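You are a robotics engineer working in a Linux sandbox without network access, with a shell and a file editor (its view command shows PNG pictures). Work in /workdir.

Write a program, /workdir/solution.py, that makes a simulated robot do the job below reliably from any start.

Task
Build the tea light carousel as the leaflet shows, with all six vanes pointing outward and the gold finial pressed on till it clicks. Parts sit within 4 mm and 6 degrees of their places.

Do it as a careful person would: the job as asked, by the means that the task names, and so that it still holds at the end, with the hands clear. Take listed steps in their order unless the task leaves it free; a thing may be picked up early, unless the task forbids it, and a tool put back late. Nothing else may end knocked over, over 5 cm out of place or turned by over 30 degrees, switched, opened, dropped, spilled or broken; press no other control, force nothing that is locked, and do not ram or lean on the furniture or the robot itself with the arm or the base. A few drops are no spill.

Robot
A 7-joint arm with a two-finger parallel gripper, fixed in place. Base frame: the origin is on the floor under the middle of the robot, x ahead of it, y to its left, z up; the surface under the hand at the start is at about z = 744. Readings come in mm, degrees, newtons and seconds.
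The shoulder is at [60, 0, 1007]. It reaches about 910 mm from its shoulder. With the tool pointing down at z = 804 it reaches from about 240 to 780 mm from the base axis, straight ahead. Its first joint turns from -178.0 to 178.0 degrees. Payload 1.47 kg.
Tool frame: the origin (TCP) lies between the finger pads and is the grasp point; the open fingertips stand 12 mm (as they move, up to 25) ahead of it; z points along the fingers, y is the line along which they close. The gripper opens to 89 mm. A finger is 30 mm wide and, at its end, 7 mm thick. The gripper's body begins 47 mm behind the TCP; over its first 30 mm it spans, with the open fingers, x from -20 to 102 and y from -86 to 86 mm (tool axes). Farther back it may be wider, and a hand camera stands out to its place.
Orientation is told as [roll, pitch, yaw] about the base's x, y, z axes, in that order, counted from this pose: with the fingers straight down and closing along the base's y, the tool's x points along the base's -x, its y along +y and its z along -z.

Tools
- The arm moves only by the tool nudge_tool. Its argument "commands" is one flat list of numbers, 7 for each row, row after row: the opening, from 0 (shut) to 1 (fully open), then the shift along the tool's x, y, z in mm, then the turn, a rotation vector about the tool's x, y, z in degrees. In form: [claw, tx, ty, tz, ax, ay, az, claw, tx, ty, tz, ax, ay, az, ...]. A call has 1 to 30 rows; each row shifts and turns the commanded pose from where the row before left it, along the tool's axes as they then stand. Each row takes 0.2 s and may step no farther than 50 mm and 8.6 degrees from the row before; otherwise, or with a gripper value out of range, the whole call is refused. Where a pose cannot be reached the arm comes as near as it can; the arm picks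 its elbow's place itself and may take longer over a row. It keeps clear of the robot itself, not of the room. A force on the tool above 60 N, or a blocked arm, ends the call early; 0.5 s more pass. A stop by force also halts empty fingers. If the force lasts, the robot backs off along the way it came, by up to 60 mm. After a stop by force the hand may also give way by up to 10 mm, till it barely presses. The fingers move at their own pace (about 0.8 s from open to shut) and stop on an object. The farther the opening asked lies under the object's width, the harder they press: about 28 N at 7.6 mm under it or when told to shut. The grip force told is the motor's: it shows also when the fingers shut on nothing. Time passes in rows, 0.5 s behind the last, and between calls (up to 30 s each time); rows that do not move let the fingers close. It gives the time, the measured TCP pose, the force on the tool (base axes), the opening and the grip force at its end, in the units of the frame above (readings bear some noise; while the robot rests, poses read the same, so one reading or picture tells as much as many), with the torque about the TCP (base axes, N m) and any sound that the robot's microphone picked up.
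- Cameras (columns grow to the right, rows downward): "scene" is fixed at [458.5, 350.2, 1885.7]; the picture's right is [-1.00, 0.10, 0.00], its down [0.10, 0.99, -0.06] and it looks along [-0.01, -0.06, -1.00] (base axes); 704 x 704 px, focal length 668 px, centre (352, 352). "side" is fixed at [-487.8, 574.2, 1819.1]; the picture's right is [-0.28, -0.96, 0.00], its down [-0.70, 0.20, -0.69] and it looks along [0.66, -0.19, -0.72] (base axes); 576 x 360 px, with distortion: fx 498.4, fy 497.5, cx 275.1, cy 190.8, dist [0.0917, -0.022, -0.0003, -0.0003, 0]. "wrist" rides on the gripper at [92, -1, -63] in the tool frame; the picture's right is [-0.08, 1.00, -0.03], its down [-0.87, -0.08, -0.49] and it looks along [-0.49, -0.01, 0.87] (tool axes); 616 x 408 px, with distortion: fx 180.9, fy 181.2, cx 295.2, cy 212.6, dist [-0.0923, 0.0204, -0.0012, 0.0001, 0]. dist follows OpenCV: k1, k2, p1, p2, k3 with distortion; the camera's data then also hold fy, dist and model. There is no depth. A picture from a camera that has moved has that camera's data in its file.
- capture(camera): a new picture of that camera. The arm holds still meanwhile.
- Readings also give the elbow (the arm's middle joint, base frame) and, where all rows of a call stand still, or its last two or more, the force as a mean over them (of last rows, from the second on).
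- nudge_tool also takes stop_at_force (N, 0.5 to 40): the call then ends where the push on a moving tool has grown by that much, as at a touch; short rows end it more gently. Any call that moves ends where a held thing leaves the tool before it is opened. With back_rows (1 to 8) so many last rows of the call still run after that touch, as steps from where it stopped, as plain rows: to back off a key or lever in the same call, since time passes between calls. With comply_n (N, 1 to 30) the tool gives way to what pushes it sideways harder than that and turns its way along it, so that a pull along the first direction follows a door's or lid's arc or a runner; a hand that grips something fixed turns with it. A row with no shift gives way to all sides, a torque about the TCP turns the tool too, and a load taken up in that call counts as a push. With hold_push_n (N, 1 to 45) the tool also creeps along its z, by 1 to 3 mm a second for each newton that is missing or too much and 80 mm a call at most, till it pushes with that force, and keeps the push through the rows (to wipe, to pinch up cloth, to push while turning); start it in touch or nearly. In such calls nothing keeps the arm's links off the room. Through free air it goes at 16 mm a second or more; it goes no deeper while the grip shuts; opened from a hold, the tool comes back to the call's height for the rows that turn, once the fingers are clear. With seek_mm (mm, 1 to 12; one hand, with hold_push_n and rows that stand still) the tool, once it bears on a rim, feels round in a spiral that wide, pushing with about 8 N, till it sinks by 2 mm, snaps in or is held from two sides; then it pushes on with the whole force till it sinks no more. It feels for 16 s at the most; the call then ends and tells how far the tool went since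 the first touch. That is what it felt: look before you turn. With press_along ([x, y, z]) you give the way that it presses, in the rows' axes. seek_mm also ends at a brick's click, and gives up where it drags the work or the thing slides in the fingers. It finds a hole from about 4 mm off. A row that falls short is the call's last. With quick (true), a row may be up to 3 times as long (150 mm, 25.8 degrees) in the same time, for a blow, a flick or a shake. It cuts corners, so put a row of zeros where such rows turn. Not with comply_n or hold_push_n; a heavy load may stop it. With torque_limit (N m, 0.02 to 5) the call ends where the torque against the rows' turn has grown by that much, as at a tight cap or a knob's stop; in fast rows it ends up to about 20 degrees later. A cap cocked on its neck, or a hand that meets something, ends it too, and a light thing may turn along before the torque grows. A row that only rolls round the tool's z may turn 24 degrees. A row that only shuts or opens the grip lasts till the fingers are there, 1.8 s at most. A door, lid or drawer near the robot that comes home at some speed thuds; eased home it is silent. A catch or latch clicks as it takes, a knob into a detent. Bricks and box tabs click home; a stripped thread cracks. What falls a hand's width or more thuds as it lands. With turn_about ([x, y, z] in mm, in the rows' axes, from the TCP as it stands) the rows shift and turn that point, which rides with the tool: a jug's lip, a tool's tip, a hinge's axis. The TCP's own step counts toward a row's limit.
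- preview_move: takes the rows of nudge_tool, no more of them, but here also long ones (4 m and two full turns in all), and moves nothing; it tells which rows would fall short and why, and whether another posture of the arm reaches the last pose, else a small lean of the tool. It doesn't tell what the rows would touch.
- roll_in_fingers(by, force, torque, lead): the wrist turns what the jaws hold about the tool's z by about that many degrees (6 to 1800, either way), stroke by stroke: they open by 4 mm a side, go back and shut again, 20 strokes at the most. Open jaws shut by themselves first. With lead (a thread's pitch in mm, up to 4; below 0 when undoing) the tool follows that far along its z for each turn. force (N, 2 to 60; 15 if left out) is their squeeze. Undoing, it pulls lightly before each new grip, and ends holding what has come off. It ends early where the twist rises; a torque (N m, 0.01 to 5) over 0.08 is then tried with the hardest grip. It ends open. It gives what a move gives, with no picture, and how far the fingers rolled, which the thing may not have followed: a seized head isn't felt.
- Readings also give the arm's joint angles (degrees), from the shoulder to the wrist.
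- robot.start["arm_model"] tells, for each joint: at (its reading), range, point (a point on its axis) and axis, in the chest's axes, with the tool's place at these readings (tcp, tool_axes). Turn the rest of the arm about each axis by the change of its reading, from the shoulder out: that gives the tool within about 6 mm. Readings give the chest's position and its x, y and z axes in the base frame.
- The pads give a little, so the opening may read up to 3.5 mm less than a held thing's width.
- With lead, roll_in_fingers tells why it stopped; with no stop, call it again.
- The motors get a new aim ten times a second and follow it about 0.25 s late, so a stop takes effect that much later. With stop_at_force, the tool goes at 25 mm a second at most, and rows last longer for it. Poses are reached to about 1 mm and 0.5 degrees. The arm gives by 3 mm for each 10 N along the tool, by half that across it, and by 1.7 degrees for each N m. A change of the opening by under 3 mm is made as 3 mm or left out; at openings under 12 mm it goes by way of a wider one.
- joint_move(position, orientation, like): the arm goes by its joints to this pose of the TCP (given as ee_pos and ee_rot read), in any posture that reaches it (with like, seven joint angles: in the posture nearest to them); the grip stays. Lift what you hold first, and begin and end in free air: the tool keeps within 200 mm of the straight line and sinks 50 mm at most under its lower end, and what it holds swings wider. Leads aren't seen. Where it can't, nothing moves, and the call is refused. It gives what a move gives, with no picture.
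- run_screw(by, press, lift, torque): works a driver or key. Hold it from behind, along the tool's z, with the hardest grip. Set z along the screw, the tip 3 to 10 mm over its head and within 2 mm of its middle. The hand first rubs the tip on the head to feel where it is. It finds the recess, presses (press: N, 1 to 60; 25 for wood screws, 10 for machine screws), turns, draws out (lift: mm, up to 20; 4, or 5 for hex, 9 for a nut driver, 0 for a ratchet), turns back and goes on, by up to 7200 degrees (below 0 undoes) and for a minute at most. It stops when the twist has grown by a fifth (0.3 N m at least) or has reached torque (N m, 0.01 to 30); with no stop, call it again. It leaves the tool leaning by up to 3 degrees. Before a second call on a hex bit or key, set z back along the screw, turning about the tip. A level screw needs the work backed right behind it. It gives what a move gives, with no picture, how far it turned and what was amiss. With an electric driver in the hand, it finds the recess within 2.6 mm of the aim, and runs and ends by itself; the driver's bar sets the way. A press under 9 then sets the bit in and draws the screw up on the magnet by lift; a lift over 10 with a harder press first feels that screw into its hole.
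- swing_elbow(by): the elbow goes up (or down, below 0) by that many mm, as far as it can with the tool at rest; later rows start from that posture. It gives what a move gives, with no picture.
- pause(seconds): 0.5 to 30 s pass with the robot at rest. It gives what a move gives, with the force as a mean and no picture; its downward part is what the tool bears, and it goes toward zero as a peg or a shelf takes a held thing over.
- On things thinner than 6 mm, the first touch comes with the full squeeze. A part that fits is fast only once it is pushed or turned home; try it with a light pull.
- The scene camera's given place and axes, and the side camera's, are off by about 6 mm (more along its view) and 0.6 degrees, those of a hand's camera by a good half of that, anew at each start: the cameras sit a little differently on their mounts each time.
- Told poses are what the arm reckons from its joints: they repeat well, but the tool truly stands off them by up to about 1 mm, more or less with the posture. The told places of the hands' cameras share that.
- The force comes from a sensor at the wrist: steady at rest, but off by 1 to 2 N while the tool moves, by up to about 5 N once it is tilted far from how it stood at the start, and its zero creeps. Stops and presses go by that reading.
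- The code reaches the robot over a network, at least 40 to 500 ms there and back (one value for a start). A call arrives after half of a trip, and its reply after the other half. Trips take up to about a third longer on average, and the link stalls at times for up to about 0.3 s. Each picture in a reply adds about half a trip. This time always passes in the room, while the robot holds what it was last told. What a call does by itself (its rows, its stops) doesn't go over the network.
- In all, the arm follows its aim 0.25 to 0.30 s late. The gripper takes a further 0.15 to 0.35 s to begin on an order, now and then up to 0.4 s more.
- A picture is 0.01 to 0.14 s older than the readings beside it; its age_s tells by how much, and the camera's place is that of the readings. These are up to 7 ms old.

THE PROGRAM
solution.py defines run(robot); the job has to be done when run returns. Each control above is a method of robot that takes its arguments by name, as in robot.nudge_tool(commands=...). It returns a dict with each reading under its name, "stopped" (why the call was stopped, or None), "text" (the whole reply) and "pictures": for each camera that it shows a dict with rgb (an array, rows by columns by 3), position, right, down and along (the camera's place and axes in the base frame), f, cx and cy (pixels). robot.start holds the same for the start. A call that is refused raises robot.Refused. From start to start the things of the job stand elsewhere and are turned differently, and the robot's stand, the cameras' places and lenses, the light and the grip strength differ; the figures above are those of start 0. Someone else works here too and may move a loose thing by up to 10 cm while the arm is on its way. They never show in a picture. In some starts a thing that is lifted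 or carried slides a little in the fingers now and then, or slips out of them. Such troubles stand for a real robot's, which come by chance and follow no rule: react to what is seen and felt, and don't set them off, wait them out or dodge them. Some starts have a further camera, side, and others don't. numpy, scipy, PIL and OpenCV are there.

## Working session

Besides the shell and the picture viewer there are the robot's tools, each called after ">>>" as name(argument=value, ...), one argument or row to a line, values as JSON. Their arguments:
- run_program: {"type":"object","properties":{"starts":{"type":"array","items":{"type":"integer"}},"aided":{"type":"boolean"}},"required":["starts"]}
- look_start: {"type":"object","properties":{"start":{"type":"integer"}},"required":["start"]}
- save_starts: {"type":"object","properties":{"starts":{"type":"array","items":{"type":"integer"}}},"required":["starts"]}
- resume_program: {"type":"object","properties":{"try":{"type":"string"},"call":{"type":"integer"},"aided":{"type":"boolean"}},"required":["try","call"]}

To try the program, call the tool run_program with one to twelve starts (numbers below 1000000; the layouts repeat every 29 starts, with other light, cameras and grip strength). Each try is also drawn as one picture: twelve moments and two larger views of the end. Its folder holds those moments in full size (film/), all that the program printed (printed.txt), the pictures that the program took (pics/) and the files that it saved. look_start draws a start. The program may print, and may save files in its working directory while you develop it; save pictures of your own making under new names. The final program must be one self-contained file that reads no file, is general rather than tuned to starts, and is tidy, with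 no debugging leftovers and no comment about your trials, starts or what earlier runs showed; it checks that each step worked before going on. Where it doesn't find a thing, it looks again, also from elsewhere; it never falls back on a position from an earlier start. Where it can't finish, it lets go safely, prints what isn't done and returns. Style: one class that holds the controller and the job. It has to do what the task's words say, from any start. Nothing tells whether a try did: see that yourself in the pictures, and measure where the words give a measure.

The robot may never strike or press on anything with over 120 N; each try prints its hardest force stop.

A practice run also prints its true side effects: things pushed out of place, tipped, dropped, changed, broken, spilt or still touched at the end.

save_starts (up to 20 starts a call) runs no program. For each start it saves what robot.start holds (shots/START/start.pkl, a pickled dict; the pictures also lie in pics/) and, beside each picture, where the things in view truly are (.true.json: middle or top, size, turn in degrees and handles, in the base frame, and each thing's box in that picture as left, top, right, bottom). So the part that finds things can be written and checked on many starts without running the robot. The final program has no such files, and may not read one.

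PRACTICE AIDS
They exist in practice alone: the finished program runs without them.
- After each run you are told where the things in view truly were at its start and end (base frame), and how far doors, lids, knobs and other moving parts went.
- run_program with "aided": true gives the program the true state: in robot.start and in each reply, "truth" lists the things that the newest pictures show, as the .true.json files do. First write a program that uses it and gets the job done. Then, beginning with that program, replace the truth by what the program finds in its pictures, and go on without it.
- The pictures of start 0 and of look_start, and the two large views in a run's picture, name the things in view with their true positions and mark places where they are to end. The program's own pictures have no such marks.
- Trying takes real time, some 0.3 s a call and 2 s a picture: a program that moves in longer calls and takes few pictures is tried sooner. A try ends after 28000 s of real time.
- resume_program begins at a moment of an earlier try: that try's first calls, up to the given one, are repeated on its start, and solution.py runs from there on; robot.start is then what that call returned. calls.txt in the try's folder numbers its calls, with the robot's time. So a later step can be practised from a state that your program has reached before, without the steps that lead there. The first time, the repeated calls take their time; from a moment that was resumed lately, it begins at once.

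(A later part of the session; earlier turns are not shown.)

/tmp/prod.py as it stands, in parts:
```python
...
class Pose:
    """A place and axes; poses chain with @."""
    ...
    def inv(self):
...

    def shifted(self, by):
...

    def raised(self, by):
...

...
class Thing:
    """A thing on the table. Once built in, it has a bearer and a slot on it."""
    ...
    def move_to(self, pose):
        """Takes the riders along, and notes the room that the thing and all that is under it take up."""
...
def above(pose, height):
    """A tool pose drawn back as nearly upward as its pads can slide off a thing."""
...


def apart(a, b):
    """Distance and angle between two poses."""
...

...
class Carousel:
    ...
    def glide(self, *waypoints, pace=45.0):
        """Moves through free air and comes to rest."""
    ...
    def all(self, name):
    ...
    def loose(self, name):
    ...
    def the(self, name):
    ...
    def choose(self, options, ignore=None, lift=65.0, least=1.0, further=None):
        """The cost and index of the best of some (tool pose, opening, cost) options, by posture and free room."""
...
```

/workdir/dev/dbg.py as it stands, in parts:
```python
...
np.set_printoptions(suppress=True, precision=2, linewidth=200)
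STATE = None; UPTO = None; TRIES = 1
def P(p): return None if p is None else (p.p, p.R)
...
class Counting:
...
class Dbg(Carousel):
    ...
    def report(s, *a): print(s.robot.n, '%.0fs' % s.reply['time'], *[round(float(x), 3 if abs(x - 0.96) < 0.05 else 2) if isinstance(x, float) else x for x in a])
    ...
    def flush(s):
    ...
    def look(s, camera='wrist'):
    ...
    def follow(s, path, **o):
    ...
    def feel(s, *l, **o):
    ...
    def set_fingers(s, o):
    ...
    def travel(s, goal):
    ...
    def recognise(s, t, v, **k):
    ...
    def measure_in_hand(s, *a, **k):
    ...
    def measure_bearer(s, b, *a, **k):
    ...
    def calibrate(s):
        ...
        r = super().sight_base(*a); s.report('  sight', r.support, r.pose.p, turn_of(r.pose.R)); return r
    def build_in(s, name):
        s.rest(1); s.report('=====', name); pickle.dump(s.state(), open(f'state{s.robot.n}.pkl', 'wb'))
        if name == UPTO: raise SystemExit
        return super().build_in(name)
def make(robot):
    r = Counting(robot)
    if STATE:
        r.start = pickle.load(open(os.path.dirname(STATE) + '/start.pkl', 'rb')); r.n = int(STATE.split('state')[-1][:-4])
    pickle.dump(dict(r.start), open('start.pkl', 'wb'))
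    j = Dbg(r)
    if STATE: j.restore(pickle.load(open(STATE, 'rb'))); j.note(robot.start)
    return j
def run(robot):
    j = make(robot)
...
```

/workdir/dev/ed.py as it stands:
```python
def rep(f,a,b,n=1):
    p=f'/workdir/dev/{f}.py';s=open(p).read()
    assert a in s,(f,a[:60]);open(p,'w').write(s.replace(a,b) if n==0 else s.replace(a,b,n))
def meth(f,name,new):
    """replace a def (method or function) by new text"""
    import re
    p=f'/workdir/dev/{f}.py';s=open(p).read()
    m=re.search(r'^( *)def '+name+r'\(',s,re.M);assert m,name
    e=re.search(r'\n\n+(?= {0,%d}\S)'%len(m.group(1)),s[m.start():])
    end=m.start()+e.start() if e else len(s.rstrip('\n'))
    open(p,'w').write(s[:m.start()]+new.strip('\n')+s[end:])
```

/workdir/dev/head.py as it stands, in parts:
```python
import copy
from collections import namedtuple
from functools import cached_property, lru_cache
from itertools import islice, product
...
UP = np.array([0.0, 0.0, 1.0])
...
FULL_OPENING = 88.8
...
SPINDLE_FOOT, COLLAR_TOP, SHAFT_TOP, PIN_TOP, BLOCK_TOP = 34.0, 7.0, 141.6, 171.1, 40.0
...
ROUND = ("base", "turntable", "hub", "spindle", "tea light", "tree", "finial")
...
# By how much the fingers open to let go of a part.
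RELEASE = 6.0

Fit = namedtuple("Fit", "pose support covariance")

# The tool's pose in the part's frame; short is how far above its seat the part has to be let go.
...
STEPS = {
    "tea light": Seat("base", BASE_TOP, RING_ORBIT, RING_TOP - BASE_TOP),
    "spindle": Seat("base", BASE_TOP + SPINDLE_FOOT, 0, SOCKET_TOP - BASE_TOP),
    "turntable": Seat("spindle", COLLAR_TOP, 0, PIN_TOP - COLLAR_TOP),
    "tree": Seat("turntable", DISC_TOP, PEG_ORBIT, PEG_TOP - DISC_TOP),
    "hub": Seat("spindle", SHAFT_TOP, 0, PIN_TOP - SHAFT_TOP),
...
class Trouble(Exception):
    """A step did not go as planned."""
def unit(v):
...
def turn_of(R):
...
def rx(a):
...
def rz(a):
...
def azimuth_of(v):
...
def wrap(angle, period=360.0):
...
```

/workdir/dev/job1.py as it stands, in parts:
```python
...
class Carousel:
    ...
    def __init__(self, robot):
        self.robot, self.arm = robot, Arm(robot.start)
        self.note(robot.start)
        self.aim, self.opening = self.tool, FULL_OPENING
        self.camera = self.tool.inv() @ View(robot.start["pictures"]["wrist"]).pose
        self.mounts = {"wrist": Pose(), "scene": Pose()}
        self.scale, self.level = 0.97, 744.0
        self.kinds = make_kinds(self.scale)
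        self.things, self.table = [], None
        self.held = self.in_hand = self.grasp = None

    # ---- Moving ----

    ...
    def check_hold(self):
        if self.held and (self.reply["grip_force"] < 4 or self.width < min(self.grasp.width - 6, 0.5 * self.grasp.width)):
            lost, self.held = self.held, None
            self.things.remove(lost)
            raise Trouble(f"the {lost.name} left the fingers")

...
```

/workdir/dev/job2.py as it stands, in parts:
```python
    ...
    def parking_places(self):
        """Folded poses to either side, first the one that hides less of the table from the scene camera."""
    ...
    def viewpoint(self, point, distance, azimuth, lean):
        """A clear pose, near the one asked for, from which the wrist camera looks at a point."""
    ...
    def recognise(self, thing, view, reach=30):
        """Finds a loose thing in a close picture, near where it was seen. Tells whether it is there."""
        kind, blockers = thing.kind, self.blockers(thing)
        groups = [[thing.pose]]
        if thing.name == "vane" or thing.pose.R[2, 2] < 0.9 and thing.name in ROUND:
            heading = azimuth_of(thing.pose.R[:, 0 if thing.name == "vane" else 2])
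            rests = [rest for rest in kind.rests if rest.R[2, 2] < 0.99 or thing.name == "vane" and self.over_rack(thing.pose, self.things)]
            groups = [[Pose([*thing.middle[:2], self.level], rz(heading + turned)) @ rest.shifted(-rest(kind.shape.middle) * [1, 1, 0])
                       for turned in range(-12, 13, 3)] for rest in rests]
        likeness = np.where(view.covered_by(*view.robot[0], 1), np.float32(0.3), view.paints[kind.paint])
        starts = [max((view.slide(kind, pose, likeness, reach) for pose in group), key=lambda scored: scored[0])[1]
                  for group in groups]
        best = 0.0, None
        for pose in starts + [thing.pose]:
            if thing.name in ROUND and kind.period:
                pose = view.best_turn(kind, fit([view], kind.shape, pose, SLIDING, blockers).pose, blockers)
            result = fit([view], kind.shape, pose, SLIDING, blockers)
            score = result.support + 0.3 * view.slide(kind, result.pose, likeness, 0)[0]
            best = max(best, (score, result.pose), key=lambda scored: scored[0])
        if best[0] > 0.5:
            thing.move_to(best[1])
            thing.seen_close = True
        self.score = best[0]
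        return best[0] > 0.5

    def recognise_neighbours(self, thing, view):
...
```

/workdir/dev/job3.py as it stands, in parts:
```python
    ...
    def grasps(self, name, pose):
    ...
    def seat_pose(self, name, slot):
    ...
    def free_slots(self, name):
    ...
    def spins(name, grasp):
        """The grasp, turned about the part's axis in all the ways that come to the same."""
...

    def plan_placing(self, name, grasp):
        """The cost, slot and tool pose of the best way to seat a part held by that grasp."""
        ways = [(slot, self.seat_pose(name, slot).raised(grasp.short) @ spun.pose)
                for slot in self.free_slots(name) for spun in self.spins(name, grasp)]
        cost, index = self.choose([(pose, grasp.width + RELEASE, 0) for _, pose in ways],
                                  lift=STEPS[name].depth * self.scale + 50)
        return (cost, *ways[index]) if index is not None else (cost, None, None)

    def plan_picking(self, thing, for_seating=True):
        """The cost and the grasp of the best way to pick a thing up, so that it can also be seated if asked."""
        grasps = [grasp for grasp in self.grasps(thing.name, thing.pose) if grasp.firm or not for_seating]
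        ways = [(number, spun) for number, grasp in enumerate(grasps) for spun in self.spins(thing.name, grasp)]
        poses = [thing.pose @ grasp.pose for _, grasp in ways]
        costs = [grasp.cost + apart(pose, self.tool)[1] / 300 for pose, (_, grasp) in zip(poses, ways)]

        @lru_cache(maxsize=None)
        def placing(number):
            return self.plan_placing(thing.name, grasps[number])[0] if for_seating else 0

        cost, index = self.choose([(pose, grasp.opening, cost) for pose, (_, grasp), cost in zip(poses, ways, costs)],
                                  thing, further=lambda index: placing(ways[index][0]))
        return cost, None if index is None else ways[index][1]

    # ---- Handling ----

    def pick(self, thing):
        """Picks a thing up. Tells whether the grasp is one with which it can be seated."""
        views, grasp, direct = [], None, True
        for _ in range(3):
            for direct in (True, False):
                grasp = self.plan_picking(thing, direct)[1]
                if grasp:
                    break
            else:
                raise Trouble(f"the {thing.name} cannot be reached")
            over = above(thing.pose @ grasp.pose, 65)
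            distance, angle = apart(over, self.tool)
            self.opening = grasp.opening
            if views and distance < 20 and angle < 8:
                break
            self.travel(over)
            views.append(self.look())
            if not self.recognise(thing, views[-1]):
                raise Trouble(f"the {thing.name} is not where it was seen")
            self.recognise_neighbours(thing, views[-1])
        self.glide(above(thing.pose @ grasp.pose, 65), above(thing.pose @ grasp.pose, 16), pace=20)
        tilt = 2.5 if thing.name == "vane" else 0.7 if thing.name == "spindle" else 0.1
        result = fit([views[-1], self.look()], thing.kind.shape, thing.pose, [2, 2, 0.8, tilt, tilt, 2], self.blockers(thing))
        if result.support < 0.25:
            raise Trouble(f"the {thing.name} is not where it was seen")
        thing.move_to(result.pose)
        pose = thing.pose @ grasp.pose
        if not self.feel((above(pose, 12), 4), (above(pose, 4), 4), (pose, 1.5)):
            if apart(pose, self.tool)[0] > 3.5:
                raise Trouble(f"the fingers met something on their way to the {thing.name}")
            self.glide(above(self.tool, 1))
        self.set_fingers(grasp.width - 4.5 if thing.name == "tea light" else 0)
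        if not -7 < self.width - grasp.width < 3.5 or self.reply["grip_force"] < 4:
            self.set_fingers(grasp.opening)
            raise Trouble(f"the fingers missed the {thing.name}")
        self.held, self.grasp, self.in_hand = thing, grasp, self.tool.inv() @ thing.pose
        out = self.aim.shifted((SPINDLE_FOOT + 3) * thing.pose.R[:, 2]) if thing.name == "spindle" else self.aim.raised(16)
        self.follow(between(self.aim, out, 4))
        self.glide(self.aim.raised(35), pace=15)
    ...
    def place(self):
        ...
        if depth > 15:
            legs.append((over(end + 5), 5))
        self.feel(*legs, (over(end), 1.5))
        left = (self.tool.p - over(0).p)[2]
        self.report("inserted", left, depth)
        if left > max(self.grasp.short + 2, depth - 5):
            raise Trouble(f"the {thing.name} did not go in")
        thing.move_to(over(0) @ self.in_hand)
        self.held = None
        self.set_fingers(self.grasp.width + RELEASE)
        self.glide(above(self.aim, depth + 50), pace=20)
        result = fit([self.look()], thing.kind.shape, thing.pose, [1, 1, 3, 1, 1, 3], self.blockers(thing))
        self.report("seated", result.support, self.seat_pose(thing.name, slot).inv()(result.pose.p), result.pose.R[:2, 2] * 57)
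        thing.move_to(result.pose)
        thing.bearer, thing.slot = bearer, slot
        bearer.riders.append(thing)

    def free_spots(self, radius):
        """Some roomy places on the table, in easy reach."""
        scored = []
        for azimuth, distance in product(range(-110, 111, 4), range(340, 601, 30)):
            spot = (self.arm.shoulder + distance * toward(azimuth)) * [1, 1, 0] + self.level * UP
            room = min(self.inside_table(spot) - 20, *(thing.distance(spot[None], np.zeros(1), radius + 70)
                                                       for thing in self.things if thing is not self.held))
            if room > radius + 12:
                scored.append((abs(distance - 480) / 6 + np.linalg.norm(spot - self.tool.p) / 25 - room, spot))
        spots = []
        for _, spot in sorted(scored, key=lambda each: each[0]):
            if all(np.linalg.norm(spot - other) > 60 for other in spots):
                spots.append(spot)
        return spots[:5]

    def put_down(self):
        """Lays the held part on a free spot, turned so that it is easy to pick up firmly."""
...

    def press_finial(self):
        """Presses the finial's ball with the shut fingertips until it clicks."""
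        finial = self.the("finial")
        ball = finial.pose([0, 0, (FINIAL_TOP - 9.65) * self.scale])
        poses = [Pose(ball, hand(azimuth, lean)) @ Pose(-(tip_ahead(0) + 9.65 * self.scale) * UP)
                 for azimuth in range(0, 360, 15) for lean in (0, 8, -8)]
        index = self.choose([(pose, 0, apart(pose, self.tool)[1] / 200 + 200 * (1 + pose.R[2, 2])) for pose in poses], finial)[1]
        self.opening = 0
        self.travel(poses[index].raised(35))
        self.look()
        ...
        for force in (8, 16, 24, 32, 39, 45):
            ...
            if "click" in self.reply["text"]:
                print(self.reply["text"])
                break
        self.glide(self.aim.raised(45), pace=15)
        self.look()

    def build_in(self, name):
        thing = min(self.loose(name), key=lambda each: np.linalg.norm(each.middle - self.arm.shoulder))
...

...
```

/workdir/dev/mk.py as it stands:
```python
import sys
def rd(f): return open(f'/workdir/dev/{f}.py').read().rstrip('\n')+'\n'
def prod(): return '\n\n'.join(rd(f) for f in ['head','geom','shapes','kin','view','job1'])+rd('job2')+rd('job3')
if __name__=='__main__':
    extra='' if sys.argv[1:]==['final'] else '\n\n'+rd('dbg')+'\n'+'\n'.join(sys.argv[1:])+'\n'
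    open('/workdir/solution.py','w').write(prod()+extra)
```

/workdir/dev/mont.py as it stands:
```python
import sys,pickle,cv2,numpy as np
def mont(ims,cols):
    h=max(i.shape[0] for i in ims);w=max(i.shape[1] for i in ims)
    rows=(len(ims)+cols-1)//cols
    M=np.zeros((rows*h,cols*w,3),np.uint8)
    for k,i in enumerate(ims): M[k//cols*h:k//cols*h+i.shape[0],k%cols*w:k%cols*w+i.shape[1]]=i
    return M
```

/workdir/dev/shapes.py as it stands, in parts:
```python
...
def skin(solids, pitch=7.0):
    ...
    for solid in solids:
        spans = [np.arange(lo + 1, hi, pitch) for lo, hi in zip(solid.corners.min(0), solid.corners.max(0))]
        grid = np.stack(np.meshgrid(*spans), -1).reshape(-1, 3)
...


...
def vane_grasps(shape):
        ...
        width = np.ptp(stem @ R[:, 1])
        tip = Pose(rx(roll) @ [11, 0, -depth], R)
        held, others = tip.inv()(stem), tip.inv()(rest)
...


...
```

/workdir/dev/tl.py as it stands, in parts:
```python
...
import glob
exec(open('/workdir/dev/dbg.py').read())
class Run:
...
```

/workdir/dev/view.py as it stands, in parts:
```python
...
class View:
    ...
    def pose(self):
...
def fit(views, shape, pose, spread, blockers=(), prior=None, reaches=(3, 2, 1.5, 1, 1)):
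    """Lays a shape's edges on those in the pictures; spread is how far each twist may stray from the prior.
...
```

>>> resume_program(
  try="009_start4",
  call=240,
)

```text
start 4: the program ran to its end; ended at 784 s after 230 calls; force stops 0; side effects: none; picture: runs/010_start4/film.png
truly, at the start (base frame, mm): carousel base middle [595.0, 297.0, 755.0], turned -50.0 degrees; tea light middle [708.0, 19.0, 738.0], turned 155.0 degrees; tea light middle [301.0, 267.0, 738.0], turned 11.0 degrees; tea light middle [781.0, -103.0, 738.0], turned 23.0 degrees; tea light middle [371.0, 223.0, 738.0], turned 124.0 degrees; carousel spindle middle [642.0, 141.0, 837.0], turned -31.0 degrees; turntable middle [270.0, 366.0, 744.0], turned -26.0 degrees; fir tree middle [778.0, 188.0, 759.0], turned 85.0 degrees; fir tree middle [494.0, -21.0, 759.0], turned -60.0 degrees; fir tree middle [584.0, -18.0, 759.0], turned -98.0 degrees; fir tree middle [416.0, 75.0, 759.0], turned -173.0 degrees; vane hub middle [434.0, 263.0, 738.0], turned 150.0 degrees; wooden vane middle [408.0, 635.0, 737.0], turned 75.0 degrees; wooden vane middle [124.0, 578.0, 738.0], turned -70.0 degrees; wooden vane middle [272.0, 753.0, 737.0], turned 73.0 degrees; wooden vane middle [238.0, 503.0, 737.0], turned 31.0 degrees
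truly, at the end (base frame, mm): carousel base middle [595.0, 297.0, 755.0], turned -50.0 degrees; tea light middle [602.0, 381.0, 758.0], turned 90.0 degrees; tea light middle [512.0, 304.0, 758.0], turned 67.0 degrees; tea light middle [678.0, 291.0, 758.0], turned 53.0 degrees; tea light middle [588.0, 214.0, 758.0], turned -169.0 degrees; carousel spindle middle [595.0, 297.0, 851.0], turned -49.0 degrees; turntable middle [595.0, 297.0, 803.0], turned 115.0 degrees; fir tree middle [597.0, 3.0, 739.0], turned -74.0 degrees; fir tree middle [494.0, -21.0, 759.0], turned -60.0 degrees; fir tree middle [584.0, -21.0, 759.0], turned -101.0 degrees; fir tree middle [416.0, 75.0, 759.0], turned -173.0 degrees; vane hub middle [434.0, 263.0, 738.0], turned 150.0 degrees; wooden vane middle [408.0, 635.0, 737.0], turned 75.0 degrees; wooden vane middle [124.0, 578.0, 738.0], turned -70.0 degrees; wooden vane middle [272.0, 753.0, 737.0], turned 73.0 degrees; wooden vane middle [238.0, 503.0, 737.0], turned 31.0 degrees
```

```bash
cd /workdir; dev/p | grep -v sight | cut -c1-170
```

```text
/workdir/runs/010_start4
241 387s ===== tree
241 387s   plan True inf cpu 0.8
241 387s   plan False 3.09 az -120 z [ 0.15  0.27 -0.95] gc 0.2 cpu 0.2
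245 401s   recognise tree {} True 0.86 [778. 188. 731.] [-0.25 -0.79  0.  ] 1.0
245 401s   plan True inf cpu 0.8
245 401s   plan False 2.9 az -120 z [ 0.15  0.27 -0.95] gc 0.2 cpu 0.2
248 406s   feel True off [ 0.01  0.23 -0.18] F [-0.3, -0.2, -0.3]
249 407s   fingers 0.0 21.6 27.8 F [-0.4, -0.2, -0.3]
254 420s   feel True off [-0.85 -0.02  0.38] F [-0.5, -0.2, -0.1]
255 421s   fingers 31.65 31.6 0.0 F [-0.4, -0.1, -0.1]
257 424s ===== tree
257 424s   plan True inf cpu 1.2
257 424s   plan False 2.31 az -30 z [ 0.  0. -1.] gc 0.0 cpu 0.4
260 429s   recognise tree {} True 0.954 [549.  17. 731.] [-0.16 -0.22  0.1 ] 1.0
260 429s   plan True inf cpu 1.1
260 429s   plan False 2.18 az -30 z [ 0.  0. -1.] gc 0.0 cpu 0.4
263 434s   feel True off [-0.08  0.27 -0.27] F [-0.2, -0.3, -0.1]
264 436s   fingers 0.0 21.6 28.3 F [-0.2, -0.3, -0.1]
269 446s   feel True off [0.48 0.36 0.48] F [-0.1, -0.2, -0.1]
270 447s   fingers 31.65 31.6 0.1 F [-0.2, -0.2, -0.1]
272 450s ===== tree
272 450s   plan True inf cpu 1.1
272 450s   plan False 2.26 az -30 z [ 0.  0. -1.] gc 0.0 cpu 0.4
275 454s   recognise tree {} True 0.929 [550.  17. 731.] [0.65 0.4  0.16] 1.0
275 454s   plan True inf cpu 1.1
275 454s   plan False 2.14 az -31 z [ 0.  0. -1.] gc 0.0 cpu 0.4
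278 460s   feel True off [0.44 0.14 0.09] F [-0.3, -0.3, 0.0]
279 461s   fingers 0.0 21.6 27.4 F [-0.2, -0.2, 0.1]
  ! 284 stopped in row 18: touch [] [-0.4, -0.3, 0.1]
284 472s   feel False off [0.67 0.27 0.03] F [-0.4, -0.3, 0.1]
285 473s   fingers 31.65 31.6 0.1 F [-0.3, -0.3, -0.2]
287 476s ===== tree
287 476s   plan True inf cpu 1.0
287 476s   plan False 2.26 az -30 z [ 0.  0. -1.] gc 0.0 cpu 0.4
290 480s   recognise tree {} True 0.89 [551.  18. 731.] [1.18 0.83 0.29] 1.0
290 480s   plan True inf cpu 1.0
290 480s   plan False 2.05 az -32 z [ 0. -0. -1.] gc 0.0 cpu 0.4
293 486s   feel True off [ 0.06 -0.38  0.48] F [-0.4, -0.3, -0.2]
294 487s   fingers 0.0 21.6 28.1 F [-0.4, -0.2, -0.2]
299 497s   feel True off [-0.27  0.11  0.54] F [-0.3, -0.4, -0.1]
300 498s   fingers 31.65 31.6 0.2 F [-0.3, -0.3, 0.0]
302 501s ===== tree
302 501s   plan True inf cpu 1.0
302 501s   plan False 2.26 az -30 z [ 0.  0. -1.] gc 0.0 cpu 0.4
305 505s   recognise tree {} True 0.9 [549.  17. 731.] [-0.46 -0.35 -0.07] 1.0
305 505s   plan True inf cpu 1.1
305 505s   plan False 2.31 az -29 z [ 0.  0. -1.] gc 0.0 cpu 0.4
308 511s   feel True off [ 0.11 -0.13 -0.07] F [-0.3, -0.4, -0.2]
309 512s   fingers 0.0 21.6 28.5 F [-0.2, -0.4, -0.1]
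314 522s   feel True off [ 0.49 -0.65 -0.01] F [0.0, -0.7, 1.9]
315 524s   fingers 31.65 31.6 0.0 F [-0.2, -0.4, -0.1]
317 526s ===== tree
317 526s   plan True inf cpu 1.0
317 526s   plan False 2.26 az -30 z [ 0.  0. -1.] gc 0.0 cpu 0.4
320 530s   recognise tree {} True 0.963 [549.  17. 731.] [-0.31 -0.51 -0.15] 1.0
320 530s   plan True inf cpu 1.0
320 530s   plan False 2.39 az -29 z [-0. -0. -1.] gc 0.0 cpu 0.4
323 536s   feel True off [-0.08 -0.46 -0.08] F [0.0, -0.5, -0.2]
324 538s   fingers 0.0 21.6 27.6 F [0.0, -0.6, 0.0]
329 548s   feel True off [-0.22  0.08  0.49] F [-0.2, -0.6, -0.3]
330 549s   fingers 31.65 31.6 0.1 F [-0.2, -0.5, -0.2]
332 552s ===== tree
332 552s   plan True inf cpu 1.0
332 552s   plan False 2.26 az -30 z [ 0.  0. -1.] gc 0.0 cpu 0.4
335 556s   recognise tree {} True 0.9 [549.  16. 731.] [-0.47 -0.69  0.3 ] 1.0
335 556s   plan True inf cpu 1.0
335 556s   plan False 2.05 az -32 z [ 0.  0. -1.] gc 0.0 cpu 0.4
338 562s   feel True off [ 0.02 -0.13  0.17] F [-0.2, -0.7, -0.2]
339 563s   fingers 0.0 21.6 27.8 F [-0.2, -0.6, -0.2]
344 573s   feel True off [0.08 0.35 0.44] F [-0.3, -0.5, -0.3]
345 574s   fingers 31.65 31.6 0.0 F [-0.4, -0.5, -0.3]
347 577s ===== tree
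347 577s   plan True inf cpu 1.1
347 577s   plan False 2.26 az -30 z [ 0.  0. -1.] gc 0.0 cpu 0.4
350 581s   recognise tree {} True 0.88 [550.  17. 731.] [0.19 0.11 0.37] 1.0
350 581s   plan True inf cpu 1.1
350 581s   plan False 2.0 az -32 z [ 0.  0. -1.] gc 0.0 cpu 0.4
353 587s   feel True off [-0.13  0.21  0.44] F [-0.3, -0.7, -0.2]
354 588s   fingers 0.0 21.6 28.1 F [-0.3, -0.6, -0.1]
359 598s   feel True off [0.04 0.32 0.27] F [-0.3, -0.6, 1.4]
360 599s   fingers 31.65 31.6 0.1 F [-0.2, -0.6, -0.1]
362 602s ===== tree
362 602s   plan True inf cpu 1.1
362 602s   plan False 2.26 az -30 z [ 0.  0. -1.] gc 0.0 cpu 0.4
365 606s   recognise tree {} True 0.917 [549.  18. 731.] [-0.58  0.73  0.23] 1.0
365 606s   plan True inf cpu 1.1
365 606s   plan False 2.1 az -31 z [ 0.  0. -1.] gc 0.0 cpu 0.4
368 612s   feel True off [ 0.56 -0.18 -0.09] F [-0.1, -0.7, -0.1]
369 614s   fingers 0.0 21.6 28.1 F [-0.2, -0.7, 0.0]
374 624s   feel True off [0.23 0.19 0.2 ] F [-0.2, -0.5, -0.2]
375 625s   fingers 31.65 31.6 0.2 F [-0.1, -0.4, -0.1]
377 628s ===== tree
377 628s   plan True inf cpu 1.0
377 628s   plan False 2.26 az -30 z [ 0.  0. -1.] gc 0.0 cpu 0.4
380 632s   recognise tree {} True 0.92 [547.  18. 731.] [-2.13  0.91  0.  ] 1.0
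380 632s   plan True inf cpu 1.0
380 632s   plan False 2.26 az -31 z [ 0.  0. -1.] gc 0.0 cpu 0.4
383 637s   feel True off [ 0.07  0.35 -0.34] F [-0.2, -0.7, 0.1]
384 639s   fingers 0.0 21.6 28.2 F [-0.2, -0.7, 0.2]
389 649s   feel True off [0.24 0.17 1.25] F [-0.2, -0.8, 0.1]
390 650s   fingers 31.65 31.6 0.1 F [-0.1, -0.7, 0.1]
392 653s ===== tree
392 653s   plan True inf cpu 1.1
392 653s   plan False 2.26 az -30 z [ 0.  0. -1.] gc 0.0 cpu 0.4
395 657s   recognise tree {} True 0.89 [551.  19. 731.] [ 1.34  1.44 -0.09] 1.0
395 657s   plan True inf cpu 1.1
395 657s   plan False 2.34 az -32 z [ 0.  0. -1.] gc 0.0 cpu 0.4
398 662s   feel True off [-0.14  0.22  0.51] F [-0.1, -0.6, 0.1]
399 664s   fingers 0.0 21.6 28.1 F [-0.2, -0.5, 0.0]
404 674s   feel True off [ 0.15 -0.09  1.4 ] F [-0.1, -0.6, -0.1]
405 675s   fingers 31.65 31.6 0.1 F [-0.1, -0.4, 0.0]
407 678s ===== tree
407 678s   plan True inf cpu 1.0
407 678s   plan False 2.26 az -30 z [ 0.  0. -1.] gc 0.0 cpu 0.4
410 682s   recognise tree {} True 0.927 [549.  17. 731.] [-0.27  0.02 -0.04] 1.0
410 682s   plan True inf cpu 1.0
410 682s   plan False 2.29 az -31 z [ 0.  0. -1.] gc 0.0 cpu 0.4
413 688s   feel True off [ 0.29 -0.54  0.35] F [-0.1, -0.6, 0.1]
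414 690s   fingers 0.0 21.6 28.4 F [-0.1, -0.6, 0.3]
419 700s   feel True off [ 0.4   0.06 -0.33] F [0.0, -0.5, 0.2]
420 701s   fingers 31.65 31.6 0.1 F [0.1, -0.6, 0.1]
422 704s ===== tree
422 704s   plan True inf cpu 1.0
422 704s   plan False 2.26 az -30 z [ 0.  0. -1.] gc 0.0 cpu 0.4
425 708s   recognise tree {} True 0.949 [550.  17. 731.] [ 0.52 -0.14  0.26] 1.0
425 708s   plan True inf cpu 1.0
425 708s   plan False 2.07 az -32 z [ 0.  0. -1.] gc 0.0 cpu 0.4
428 713s   feel True off [ 0.39  0.21 -0.12] F [0.0, -0.7, 0.1]
429 715s   fingers 0.0 21.6 27.8 F [0.1, -0.6, 0.3]
434 725s   feel True off [-0.28  0.4   0.93] F [0.2, -0.6, 0.0]
435 726s   fingers 31.65 31.6 0.1 F [0.1, -0.6, 0.3]
437 729s ===== tree
437 729s   plan True inf cpu 1.1
437 729s   plan False 2.26 az -30 z [ 0.  0. -1.] gc 0.0 cpu 0.4
440 733s   recognise tree {} True 0.919 [550.  18. 731.] [0.13 0.86 0.24] 1.0
440 733s   plan True inf cpu 1.1
440 733s   plan False 2.08 az -31 z [ 0. -0. -1.] gc 0.0 cpu 0.4
443 739s   feel True off [ 0.16  0.12 -0.14] F [0.0, -0.6, 0.1]
444 740s   fingers 0.0 21.6 27.5 F [0.0, -0.7, 0.3]
449 750s   feel True off [-0.46  0.29  0.15] F [0.1, -0.6, 0.2]
450 752s   fingers 31.65 31.6 0.1 F [0.1, -0.6, 0.3]
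452 754s ===== tree
452 754s   plan True inf cpu 1.1
452 754s   plan False 2.26 az -30 z [ 0.  0. -1.] gc 0.0 cpu 0.4
455 758s   recognise tree {} True 0.89 [549.  18. 731.] [-0.22  0.66 -0.07] 1.0
455 758s   plan True inf cpu 1.1
455 758s   plan False 2.31 az -32 z [ 0. -0. -1.] gc 0.0 cpu 0.4
458 764s   feel True off [ 0.8   0.04 -0.17] F [0.2, -0.6, 0.3]
459 766s   fingers 0.0 21.6 28.2 F [0.2, -0.7, 0.1]
464 776s   feel True off [ 0.2  -0.04 -0.31] F [0.4, -0.8, 0.4]
465 777s   fingers 31.65 32.0 0.0 F [0.3, -0.7, 0.3]
467 780s ===== tree
467 780s   plan True inf cpu 1.1
467 780s   plan False 2.26 az -30 z [ 0.  0. -1.] gc 0.0 cpu 0.4
470 784s   recognise tree {} False 0.1 [550.  17. 731.] [0. 0. 0.] 1.0
Traceback (most recent call last):
  File "solution.py", line 1486, in build_in
    return super().build_in(name)
           ~~~~~~~~~~~~~~~~^^^^^^
  File "solution.py", line 1393, in build_in
    if not self.pick(thing):
           ~~~~~~~~~^^^^^^^
  File "solution.py", line 1259, in pick
    raise Trouble(f"the {thing.name} is not where it was seen")
<run_path>.Trouble: the tree is not where it was seen
cpu 52.274794253
```

```bash
cd /workdir; cat >> dev/tl.py <<'E'
def built(j,upto,tt=0,hb=0,skip=None):
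    base=j.the('base');out=azimuth_of(base.pose.p-j.arm.shoulder)
    for name in STEPS:
        for slot in j.free_slots(name):
            if name==upto and (skip is None or slot==skip): continue
            p=j.seat_pose(name,slot)
            if name in('turntable','hub'): p=Pose(p.p,rz(out+(tt if name=='turntable' else hb)))
            t=Thing(j.kinds[name],p);t.bearer,t.slot=j.the(STEPS[name].bearer),slot;j.things.append(t)
        if name==upto: break
E
dev/x "
R=Run(8);j=R.at(129,cls=Carousel)[0]
def best(name,r,**k):
    j.things=[Thing(j.kinds['base'],Pose([60+r,0,j.level]))];built(j,name,**k)
    G=[g for g in j.grasps(name,j.kinds[name].rests[0]) if g.firm]
    if name=='vane': G=sorted(G,key=lambda g:g.cost)[:12]
    return round(float(min(j.plan_placing(name,g)[0]+g.cost for g in G)),1)
print(len(j.grasps_of_vanes),sum(g.firm for g in j.grasps_of_vanes))
for r in (380,580,610,640):
    print(r,'tree',[best('tree',r,tt=a,skip=0) for a in (0,20,45,135,180)],[(n,best(n,r)) for n in ('spindle','turntable','hub','finial')],'vane',[best('vane',r,hb=a,skip=0) for a in (0,30,90,150,180)])
"
```

```text
Traceback (most recent call last):
  File "<string>", line 3, in <module>
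    R=Run(8);j=R.at(129,cls=Carousel)[0]
               ~~~~^^^^^^^^^^^^^^^^^^
  File "<string>", line 32, in at
AttributeError: 'Carousel' object has no attribute 'restore'
```

```bash
cd /workdir; cat > dev/t4.py <<'E'
R=Run(8);j=R.at(129)[0]
def best(name,r,**k):
    j.things=[Thing(j.kinds['base'],Pose([60+r,0,j.level]))];built(j,name,**k)
    G=[g for g in j.grasps(name,j.kinds[name].rests[0]) if g.firm]
    if name=='vane': G=sorted(G,key=lambda g:g.cost)[:20]
    return round(float(min(j.plan_placing(name,g)[0]+g.cost for g in G)),1)
print(len(j.grasps_of_vanes),sum(g.firm for g in j.grasps_of_vanes),j.arm.low,j.arm.high)
for r in (380,580,610,640):
    print(r,'tree',[best('tree',r,tt=a,skip=0) for a in (0,20,45,135,180)],[(n,best(n,r)) for n in ('spindle','turntable','hub','finial')],'vane',[best('vane',r,hb=a,skip=0) for a in (0,30,90,150,180)])
E
dev/x "$(cat dev/t4.py)"
```

```text
0 0 [-175. -116. -175.   -3. -175.  -95. -175.] [175. 118. 175. 181. 175. 178. 175.]Traceback (most recent call last):
  File "<string>", line 10, in <module>
    print(r,'tree',[best('tree',r,tt=a,skip=0) for a in (0,20,45,135,180)],[(n,best(n,r)) for n in ('spindle','turntable','hub','finial')],'vane',[best('vane',r,hb=a,skip=0) for a in (0,30,90,150,180)])
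                                                                                                                                                   ~~~~^^^^^^^^^^^^^^^^^^^^^^
  File "<string>", line 7, in best
    return round(float(min(j.plan_placing(name,g)[0]+g.cost for g in G)),1)
                       ~~~^^^^^^^^^^^^^^^^^^^^^^^^^^^^^^^^^^^^^^^^^^^^^
ValueError: min() iterable argument is empty
```

```bash
cd /workdir; python3 - <<'E'
exec(open('/workdir/dev/ed.py').read())
rep('shapes','np.arange(lo + 1, hi, pitch)','np.arange(lo + 0.5, hi, pitch)')
E
dev/x "$(cat dev/t4.py)"
```

```text
212 142 [-175. -116. -175.   -3. -175.  -95. -175.] [175. 118. 175. 181. 175. 178. 175.]
380 tree [3.9, 3.9, 3.9, 4.2, 5.7] [('spindle', 0.0), ('turntable', 1.7), ('hub', 0.1), ('finial', 5.5)] vane [10.2, 10.4, 10.3, 10.7, 11.6]
580 tree [inf, inf, 4.2, 4.2, 5.0] [('spindle', 0.1), ('turntable', 1.9), ('hub', 0.1), ('finial', 5.7)] vane [14.2, 13.8, 10.3, 10.8, 14.1]
610 tree [inf, inf, 5.0, 4.2, 4.9] [('spindle', 0.1), ('turntable', 1.9), ('hub', 0.2), ('finial', 5.7)] vane [14.4, 14.6, 10.4, 10.8, 14.2]
640 tree [inf, inf, inf, 4.1, 4.8] [('spindle', 0.2), ('turntable', 1.9), ('hub', 0.3), ('finial', 5.8)] vane [inf, inf, 10.7, 10.8, 13.4]
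```

```bash
cd /workdir; dev/x "
R=Run(8);j=R.at(129)[0]
print(sorted(int(np.hypot(t['centre'][0]-60,t['centre'][1])) for i in range(20) for t in json.load(open(f'shots/{i}/pics/000_scene.true.json'))['things'] if t['name']=='carousel base'))
for r in (380,580):
  j.things=[Thing(j.kinds['base'],Pose([60+r,0,j.level]))];built(j,'vane',skip=0)
  for g in sorted([g for g in j.grasps_of_vanes if g.firm],key=lambda g:g.cost)[:5]:
    p=j.seat_pose('vane',0)@g.pose;q,a=j.arm.solve(p.p,p.R);gp=j.gaps(p,q[0],g.width+6)
    print(r,'%.2f'%g.cost,g.pose.R[:,2],g.pose.R[0,0].round(),g.pose([0,0,tip_ahead(g.width)]),a,[(t.name,round(float(x),1)) for t,x in zip(j.things,gp[1:]) if x<25])
"
```

```text
[363, 385, 391, 407, 419, 429, 436, 441, 445, 446, 457, 461, 469, 486, 486, 487, 522, 529, 588, 611]
380 0.98 [ 0.  0. -1.] 1.0 [11.   0.  -3.5] [0.05] [('spindle', 13.9), ('hub', 2.2), ('finial', 7.3), ('vane', 1.5), ('vane', 18.4), ('vane', 18.4), ('vane', 1.5)]
380 1.08 [-0.17  0.   -0.98] 1.0 [11.   0.  -3.5] [0.05] [('spindle', 14.1), ('hub', 2.5), ('finial', 8.1), ('vane', 1.6), ('vane', 19.2), ('vane', 19.2), ('vane', 1.6)]
380 1.09 [ 0.17  0.   -0.98] 1.0 [11.   0.  -3.5] [0.05] [('spindle', 11.9), ('hub', -0.4), ('finial', 2.0), ('vane', 0.3), ('vane', 14.7), ('vane', 24.2), ('vane', 14.7), ('vane', 0.3)]
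380 1.22 [ 0.  0. -1.] 1.0 [11.  0. -2.] [0.05] [('spindle', 13.9), ('hub', 3.7), ('finial', 7.5), ('vane', 1.5), ('vane', 18.9), ('vane', 18.9), ('vane', 1.5)]
380 1.23 [ 0.34  0.   -0.94] 1.0 [11.   0.  -3.5] [0.06] [('spindle', 10.0), ('hub', -2.9), ('finial', -2.4), ('vane', -1.0), ('vane', 10.9), ('vane', 19.2), ('vane', 10.9), ('vane', -0.4)]
580 0.98 [ 0.  0. -1.] 1.0 [11.   0.  -3.5] [0.12] [('spindle', 13.9), ('hub', 2.2), ('finial', 7.3), ('vane', 1.5), ('vane', 18.4), ('vane', 18.4), ('vane', 1.5)]
580 1.08 [-0.17  0.   -0.98] 1.0 [11.   0.  -3.5] [0.3] [('spindle', 14.1), ('hub', 2.5), ('finial', 8.1), ('vane', 1.6), ('vane', 19.2), ('vane', 19.2), ('vane', 1.6)]
580 1.09 [ 0.17  0.   -0.98] 1.0 [11.   0.  -3.5] [0.08] [('spindle', 11.9), ('hub', -0.4), ('finial', 2.0), ('vane', 0.3), ('vane', 14.7), ('vane', 24.2), ('vane', 14.7), ('vane', 0.3)]
580 1.22 [ 0.  0. -1.] 1.0 [11.  0. -2.] [0.12] [('spindle', 13.9), ('hub', 3.7), ('finial', 7.5), ('vane', 1.5), ('vane', 18.9), ('vane', 18.9), ('vane', 1.5)]
580 1.23 [ 0.34  0.   -0.94] 1.0 [11.   0.  -3.5] [0.07] [('spindle', 10.0), ('hub', -2.9), ('finial', -2.4), ('vane', -1.0), ('vane', 10.9), ('vane', 19.2), ('vane', 10.9), ('vane', -0.4)]
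```

```bash
cd /workdir; python3 - <<'E'
exec(open('/workdir/dev/ed.py').read())
rep('shapes','tip = Pose(rx(roll) @ [11, 0, -depth], R)','tip = Pose(rx(roll) @ [shape.solids[2].corners[:, 0].min() - 17.5, 0, -depth], R)')
rep('head','RELEASE = 6.0','RELEASE = 5.0')
s=open('/workdir/dev/job3.py').read();a=s.index("    def plan_placing");b=s.index("    def plan_picking");c=s.index("    # ---- Handling");d=s.index("    def free_spots");e=s.index("    def press_finial")
s=s[:a]+'''    def plan_placing(self, name, grasp, least=1.0):
        """The cost, slot and tool pose of the best way to seat a part held by that grasp.

        Far slots go first, while there is room, and no peg of the turntable is left on the far side."""
        ways, options = [], []
        for slot, spun in product(self.free_slots(name), self.spins(name, grasp)):
            seat = self.seat_pose(name, slot)
            pose, outward = seat.raised(grasp.short) @ spun.pose, unit(seat.p - self.arm.shoulder)
            cost = -(seat.p - self.the(STEPS[name].bearer).pose.p) @ (outward * [1, 1, 0]) / 10
            if name == "turntable":
                cost = (wrap(azimuth_of((pose @ grasp.pose.inv()).R[:, 0]) - azimuth_of(outward) - 45, 90) / 12) ** 2
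            ways.append((slot, pose))
            options.append((pose, grasp.width + RELEASE, cost))
        cost, index = self.choose(options, lift=STEPS[name].depth * self.scale + 40, least=least)
        return (cost, *ways[index]) if index is not None else (cost, None, None)

'''+s[b:c]+'''    # ---- Handling ----

    def approach(self, thing, for_seating):
        """Brings the open fingers over a thing. Gives the grasp, whether it allows seating, and the last picture."""
        view = None
        for _ in range(3):
            for direct in (True, False) if for_seating else (False,):
                grasp = self.plan_picking(thing, direct)[1]
                if grasp:
                    break
            if grasp:
                over, self.opening = above(thing.pose @ grasp.pose, 65), grasp.opening
                distance, angle = apart(over, self.tool)
                if view and distance < 20 and angle < 8:
                    break
            else:
                over = self.viewpoint(thing.middle, 190, azimuth_of(thing.middle - self.arm.shoulder), -35)
                if view or not over:
                    raise Trouble(f"the {thing.name} cannot be reached")
            self.travel(over)
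            view = self.look()
            if not self.recognise(thing, view):
                raise Trouble(f"the {thing.name} is not where it was seen")
            self.recognise_neighbours(thing, view)
        return grasp, direct, view

    def grip(self, thing, grasp, view):
        """Comes down on a thing, looks once more and shuts the fingers on it."""
        self.glide(above(thing.pose @ grasp.pose, 65), above(thing.pose @ grasp.pose, 20), pace=15)
        tilt = 2.5 if thing.name == "vane" else 0.7 if thing.name == "spindle" else 0.1
        result = fit([view, self.look()], thing.kind.shape, thing.pose, [2, 2, 0.8, tilt, tilt, 2], self.blockers(thing))
        if result.support < 0.25:
            raise Trouble(f"the {thing.name} is not where it was seen")
        thing.move_to(result.pose)
        pose = thing.pose @ grasp.pose
        if not self.feel((above(pose, 16), 4), (above(pose, 4), 4), (pose, 1.5)):
            if apart(pose, self.tool)[0] > 3.5:
                raise Trouble(f"the fingers met something on their way to the {thing.name}")
        self.set_fingers(grasp.width - 4.5 if thing.name == "tea light" else 0)
        if not -7 < self.width - grasp.width < 3.5 or self.reply["grip_force"] < 3:
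            self.set_fingers(grasp.opening)
            raise Trouble(f"the fingers missed the {thing.name}")

    def pick(self, thing):
        """Picks a thing up. Tells whether the grasp is one with which it can be seated."""
        grasp, direct, view = self.approach(thing, True)
        self.grip(thing, grasp, view)
        self.held, self.grasp, self.in_hand = thing, grasp, self.tool.inv() @ thing.pose
        if thing.name == "spindle" and thing.pose.R[2, 2] > 0.9:
            self.feel((self.aim.shifted((SPINDLE_FOOT + 3) * thing.pose.R[:, 2]), 4), force=15)
        self.glide(self.aim.raised(45), pace=6)
        return direct

    def let_go(self, opening, rise):
        self.held = None
        self.set_fingers(opening)
        self.glide(above(self.aim, 15), above(self.aim, rise), pace=12)

    def carrying(self, target, like):
        """The tool pose that brings the held part to a target; a round part stays turned as in the pose like."""
        if self.held.name in ROUND:
            R = target.R.T @ like.R @ self.in_hand.R
            target = target @ Pose(R=rz(azimuth_of([R[0, 0] + R[1, 1], R[1, 0] - R[0, 1]])))
        return target @ self.in_hand.inv()

    def place(self):
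        """Seats the held part and checks that it sits there."""
        thing, seat = self.held, STEPS[self.held.name]
        bearer, depth = self.the(seat.bearer), seat.depth * self.scale
        self.measure_in_hand(self.look())
        held_as = self.grasp._replace(pose=self.in_hand.inv(), short=self.grasp.short + 1)
        _, slot, planned = self.plan_placing(thing.name, held_as, least=0.1)
        if planned is None:
            raise Trouble(f"there is no room to seat the {thing.name} as it is held")

        def over(height, aside=(0, 0)):
            target = self.seat_pose(thing.name, slot) @ Pose(height * UP)
            return self.carrying(target.shifted(rz(azimuth_of(planned.R[:, 0])) @ [*aside, 0]), planned)

        self.travel(over(depth + 40))
        for asides in SEARCH:
            views = []
            for height in (40, 20, 5):
                self.glide(over(depth + height), pace=12)
                views.append(self.look())
                self.measure_in_hand(views[-1])
                views[-1].robot.append((thing.kind.shape, self.tool @ self.in_hand))
                self.measure_bearer(bearer, views)
            if any(self.insert(partial(over, aside=aside), depth) for aside in asides):
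                break
        else:
            raise Trouble(f"the {thing.name} did not go in")
        seated, left = over(0) @ self.in_hand, (self.tool.p - over(0).p)[2]
        self.let_go(self.grasp.width + RELEASE, depth + 40)
        self.check_seat(thing, seated, left)
        thing.bearer, thing.slot = bearer, slot
        bearer.riders.append(thing)

    def insert(self, over, depth):
        """Lowers the held part by feel, slowly at the mouth and at the bottom. Tells whether it went in."""
        end = self.grasp.short or -1
        legs = [(over(depth + 3), 1.5), (over(max(depth - 5, end)), 1.2)]
        if depth > end + 15:
            legs.append((over(end + 5), 5))
        self.feel(*legs, (over(end), 1.5))
        if (self.tool.p - over(0).p)[2] < max(0.62 * depth, min(depth - 10, 25), self.grasp.short + 2):
            return True
        self.glide(self.aim.raised(3), over(depth + 4), pace=8)
        return False

    def check_seat(self, thing, seated, left):
        """Looks whether a part that was let go so far above its seat now sits there."""
        view, blockers = self.look(), self.blockers(thing)
        result = max((fit([view], thing.kind.shape, seated.raised(height), [1, 1, 1.5, 1.5, 1.5, 3], blockers)
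                      for height in np.arange(0, max(left, 0) + 2, 3)), key=lambda each: each.support)
        thing.move_to(result.pose)
        off = seated.inv() @ result.pose
        self.report("  seat", result.support, off.p, turn_of(off.R))
        proud = 0.75 * STEPS["finial"].depth if thing.name == "finial" else 3.2
        if result.support < 0.3 or np.hypot(*off.p[:2]) > 3 or off.p[2] > proud or off.R[2, 2] < np.cos(np.radians(5.5)):
            raise Trouble(f"the {thing.name} does not sit in its place")

'''+s[d:e].replace('''        self.held = None
        self.set_fingers(self.grasp.opening)
        self.glide(above(self.aim, 65), pace=15)
''','''        self.let_go(self.grasp.opening, 65)
''')+s[e:s.index("    def build_in")]+'''    def turn_bearer(self, name):
        """Turns the turntable or the hub by one of its riders, so that a free slot comes within reach."""
        bearer = self.the(STEPS[name].bearer)
        free = self.seat_pose(name, self.free_slots(name)[0]).p - bearer.pose.p
        angle = np.copysign(50, wrap(azimuth_of(free) - azimuth_of(bearer.pose.p - self.arm.shoulder)))
        rider = self.nearest([thing for thing in bearer.riders if thing.name == name])
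        grasp, _, view = self.approach(rider, False)
        self.grip(rider, grasp, view)
        hold = bearer.pose.inv() @ self.aim
        self.follow([bearer.pose @ Pose(R=rz(a)) @ hold for a in np.linspace(0, angle, 20)], stop_at_force=8)
        bearer.move_to(self.aim @ hold.inv())
        self.let_go(grasp.width + RELEASE, 65)

    # ---- The job ----

    def nearest(self, things):
        return min(things, key=lambda thing: np.linalg.norm(thing.middle - self.arm.shoulder))

    def within_reach(self, name):
        """Whether a free slot can be reached with one of the usual grasps."""
        grasps = sorted((grasp for grasp in self.grasps(name, Pose()) if grasp.firm), key=lambda grasp: grasp.cost)
        return any(np.isfinite(self.plan_placing(name, grasp)[0]) for grasp in grasps[:20])

    def build_in(self, name):
        """Brings one part of that name nearer to its place."""
        if not self.loose(name):
            raise Trouble(f"no loose {name} was found")
        if name in ("tree", "vane") and len(self.loose(name)) < len(self.all(name)) and not self.within_reach(name):
            self.turn_bearer(name)
        elif self.pick(self.nearest(self.loose(name))):
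            self.place()
        else:
            self.put_down()

    def next_step(self):
        """The words for the first step that is not done, and its action."""
        if not self.calibrated:
            return "finding the base", self.prepare
        for name in STEPS:
            if self.free_slots(name):
                return f"{name} ({len(self.free_slots(name))} to go)", partial(self.build_in, name)
            if name == "finial" and not self.clicked:
                return "pressing the finial on", self.press_finial
        return None

    def prepare(self):
        self.things = []
        self.survey(("leaflet", "base", "block", "spindle"))
        self.calibrate()
        self.calibrated = True
        self.survey()

    def recover(self):
        """Draws the hand back, puts down what it holds and looks at the table afresh."""
        with suppress(Trouble):
            self.feel((above(self.aim, 50), 5), force=12)
        if self.held:
            with suppress(Trouble):
                self.put_down()
        if self.calibrated:
            with suppress(Trouble):
                self.survey()

    def run(self):
        tries = Counter()
        while step := self.next_step():
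            words, action = step
            tries[words] += 1
            if tries[words] > TRIES:
                print(f"Not done: {words} and the steps after it.")
                break
            try:
                action()
            except Trouble as trouble:
                print(f"{words}: {trouble}.")
                self.recover()
        self.opening = FULL_OPENING
        with suppress(Trouble):
            self.travel(self.parking_places()[0])
'''
s=s.replace('''                print(self.reply["text"])
''','''                print(self.reply["text"])
                self.clicked = True
''')
open('/workdir/dev/job3.py','w').write(s)
rep('head','from collections import namedtuple\nfrom functools import cached_property, lru_cache','from collections import Counter, namedtuple\nfrom contextlib import suppress\nfrom functools import cached_property, lru_cache, partial')
rep('head','''
Fit = namedtuple''','''
# Where a part is offered to its seat, in mm toward the camera and across; a new look precedes each group.
SEARCH = ([(0, 0)], [(0, 0), (1.3, 0), (-1.3, 0)], [(0, 1.3), (0, -1.3), (2.6, 0), (-2.6, 0)])

# How often one step is tried.
TRIES = 7

Fit = namedtuple''')
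rep('job1','''        self.held = self.in_hand = self.grasp = None
''','''        self.held = self.in_hand = self.grasp = None
        self.calibrated = self.clicked = False
''')
rep('job1','self.reply["grip_force"] < 4 or','self.reply["grip_force"] < 2 or')
rep('job2','''        if thing.name == "vane" or thing.pose.R[2, 2] < 0.9 and thing.name in ROUND:''','''        if not thing.bearer and (thing.name == "vane" or thing.pose.R[2, 2] < 0.9 and thing.name in ROUND):''')
s=open('/workdir/dev/dbg.py').read()
s=s[:s.index("    def build_in(s")]+'''    def build_in(s, name):
        s.report('=====', name)
        if name == UPTO: raise SystemExit
        return super().build_in(name)
    def survey(s, *a):
        super().survey(*a); s.report('survey', {k.name: k.count - len(s.all(k.name)) for k in s.kinds.values() if k.count != len(s.all(k.name))})
def run(robot):
    pickle.dump(dict(robot.start), open('start.pkl', 'wb')); j = Dbg(Counting(robot)); t0 = time.time()
    try: j.run()
    except (Exception, SystemExit): traceback.print_exc(limit=-3, file=__import__('sys').stdout)
    j.flush(); print('END', j.next_step() and j.next_step()[0], 'cpu', round(time.process_time()), 'real', round(time.time() - t0)); print(' \\n' * 1500)
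'''
s=s.replace("STATE = None; UPTO = None; TRIES = 1","UPTO = None; TRIES = 4")
open('/workdir/dev/dbg.py','w').write(s)
E
cat > dev/q <<'E'
#!/usr/bin/env python3
# short digest of runs: q [run numbers]
import sys,glob,re
ds=[sorted(glob.glob(f'/workdir/runs/{int(a):03d}_*'))[-1] for a in sys.argv[1:]] or sorted(glob.glob('/workdir/runs/*'))[-1:]
for d in ds:
    print('##',d.split('/')[-1]);part=''
    for l in open(d+'/printed.txt'):
        l=re.sub(r' +',' ',l.rstrip());l=re.sub(r'^(\d+) \d+s',r'\1',l);w=l.split()
        if not w: continue
        nums=[float(x) for x in re.findall(r'-?\d+\.?\d*',l)];k=w[1] if len(w)>1 and w[0].isdigit() else ''
        if k=='=====': part=w[2][:4];continue
        if k=='!' and 'touch []' in l: continue
        if k=='sight' and nums[1]>0.55 or k=='fingers' and 'F' in l or k=='survey' and '{}' in l: continue
        if k=='plan' and w[2]=='True': continue
        if k=='recognise' and 'True' in l and nums[1]>0.7 and abs(nums[5])+abs(nums[6])<8: continue
        if k=='feel' and ('True' in l or abs(nums[3])<2.8): continue
        if k=='inhand' and max(map(abs,nums[1:7]))<2: continue
        if k=='bearer' and max(map(abs,nums[1:7]))<2: continue
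        if k=='seat' and nums[1]>0.5 and max(map(abs,nums[2:8]))<2: continue
        print(part,l[:170])
E
chmod +x dev/q; python3 dev/mk.py
```

```text
(no output)
```

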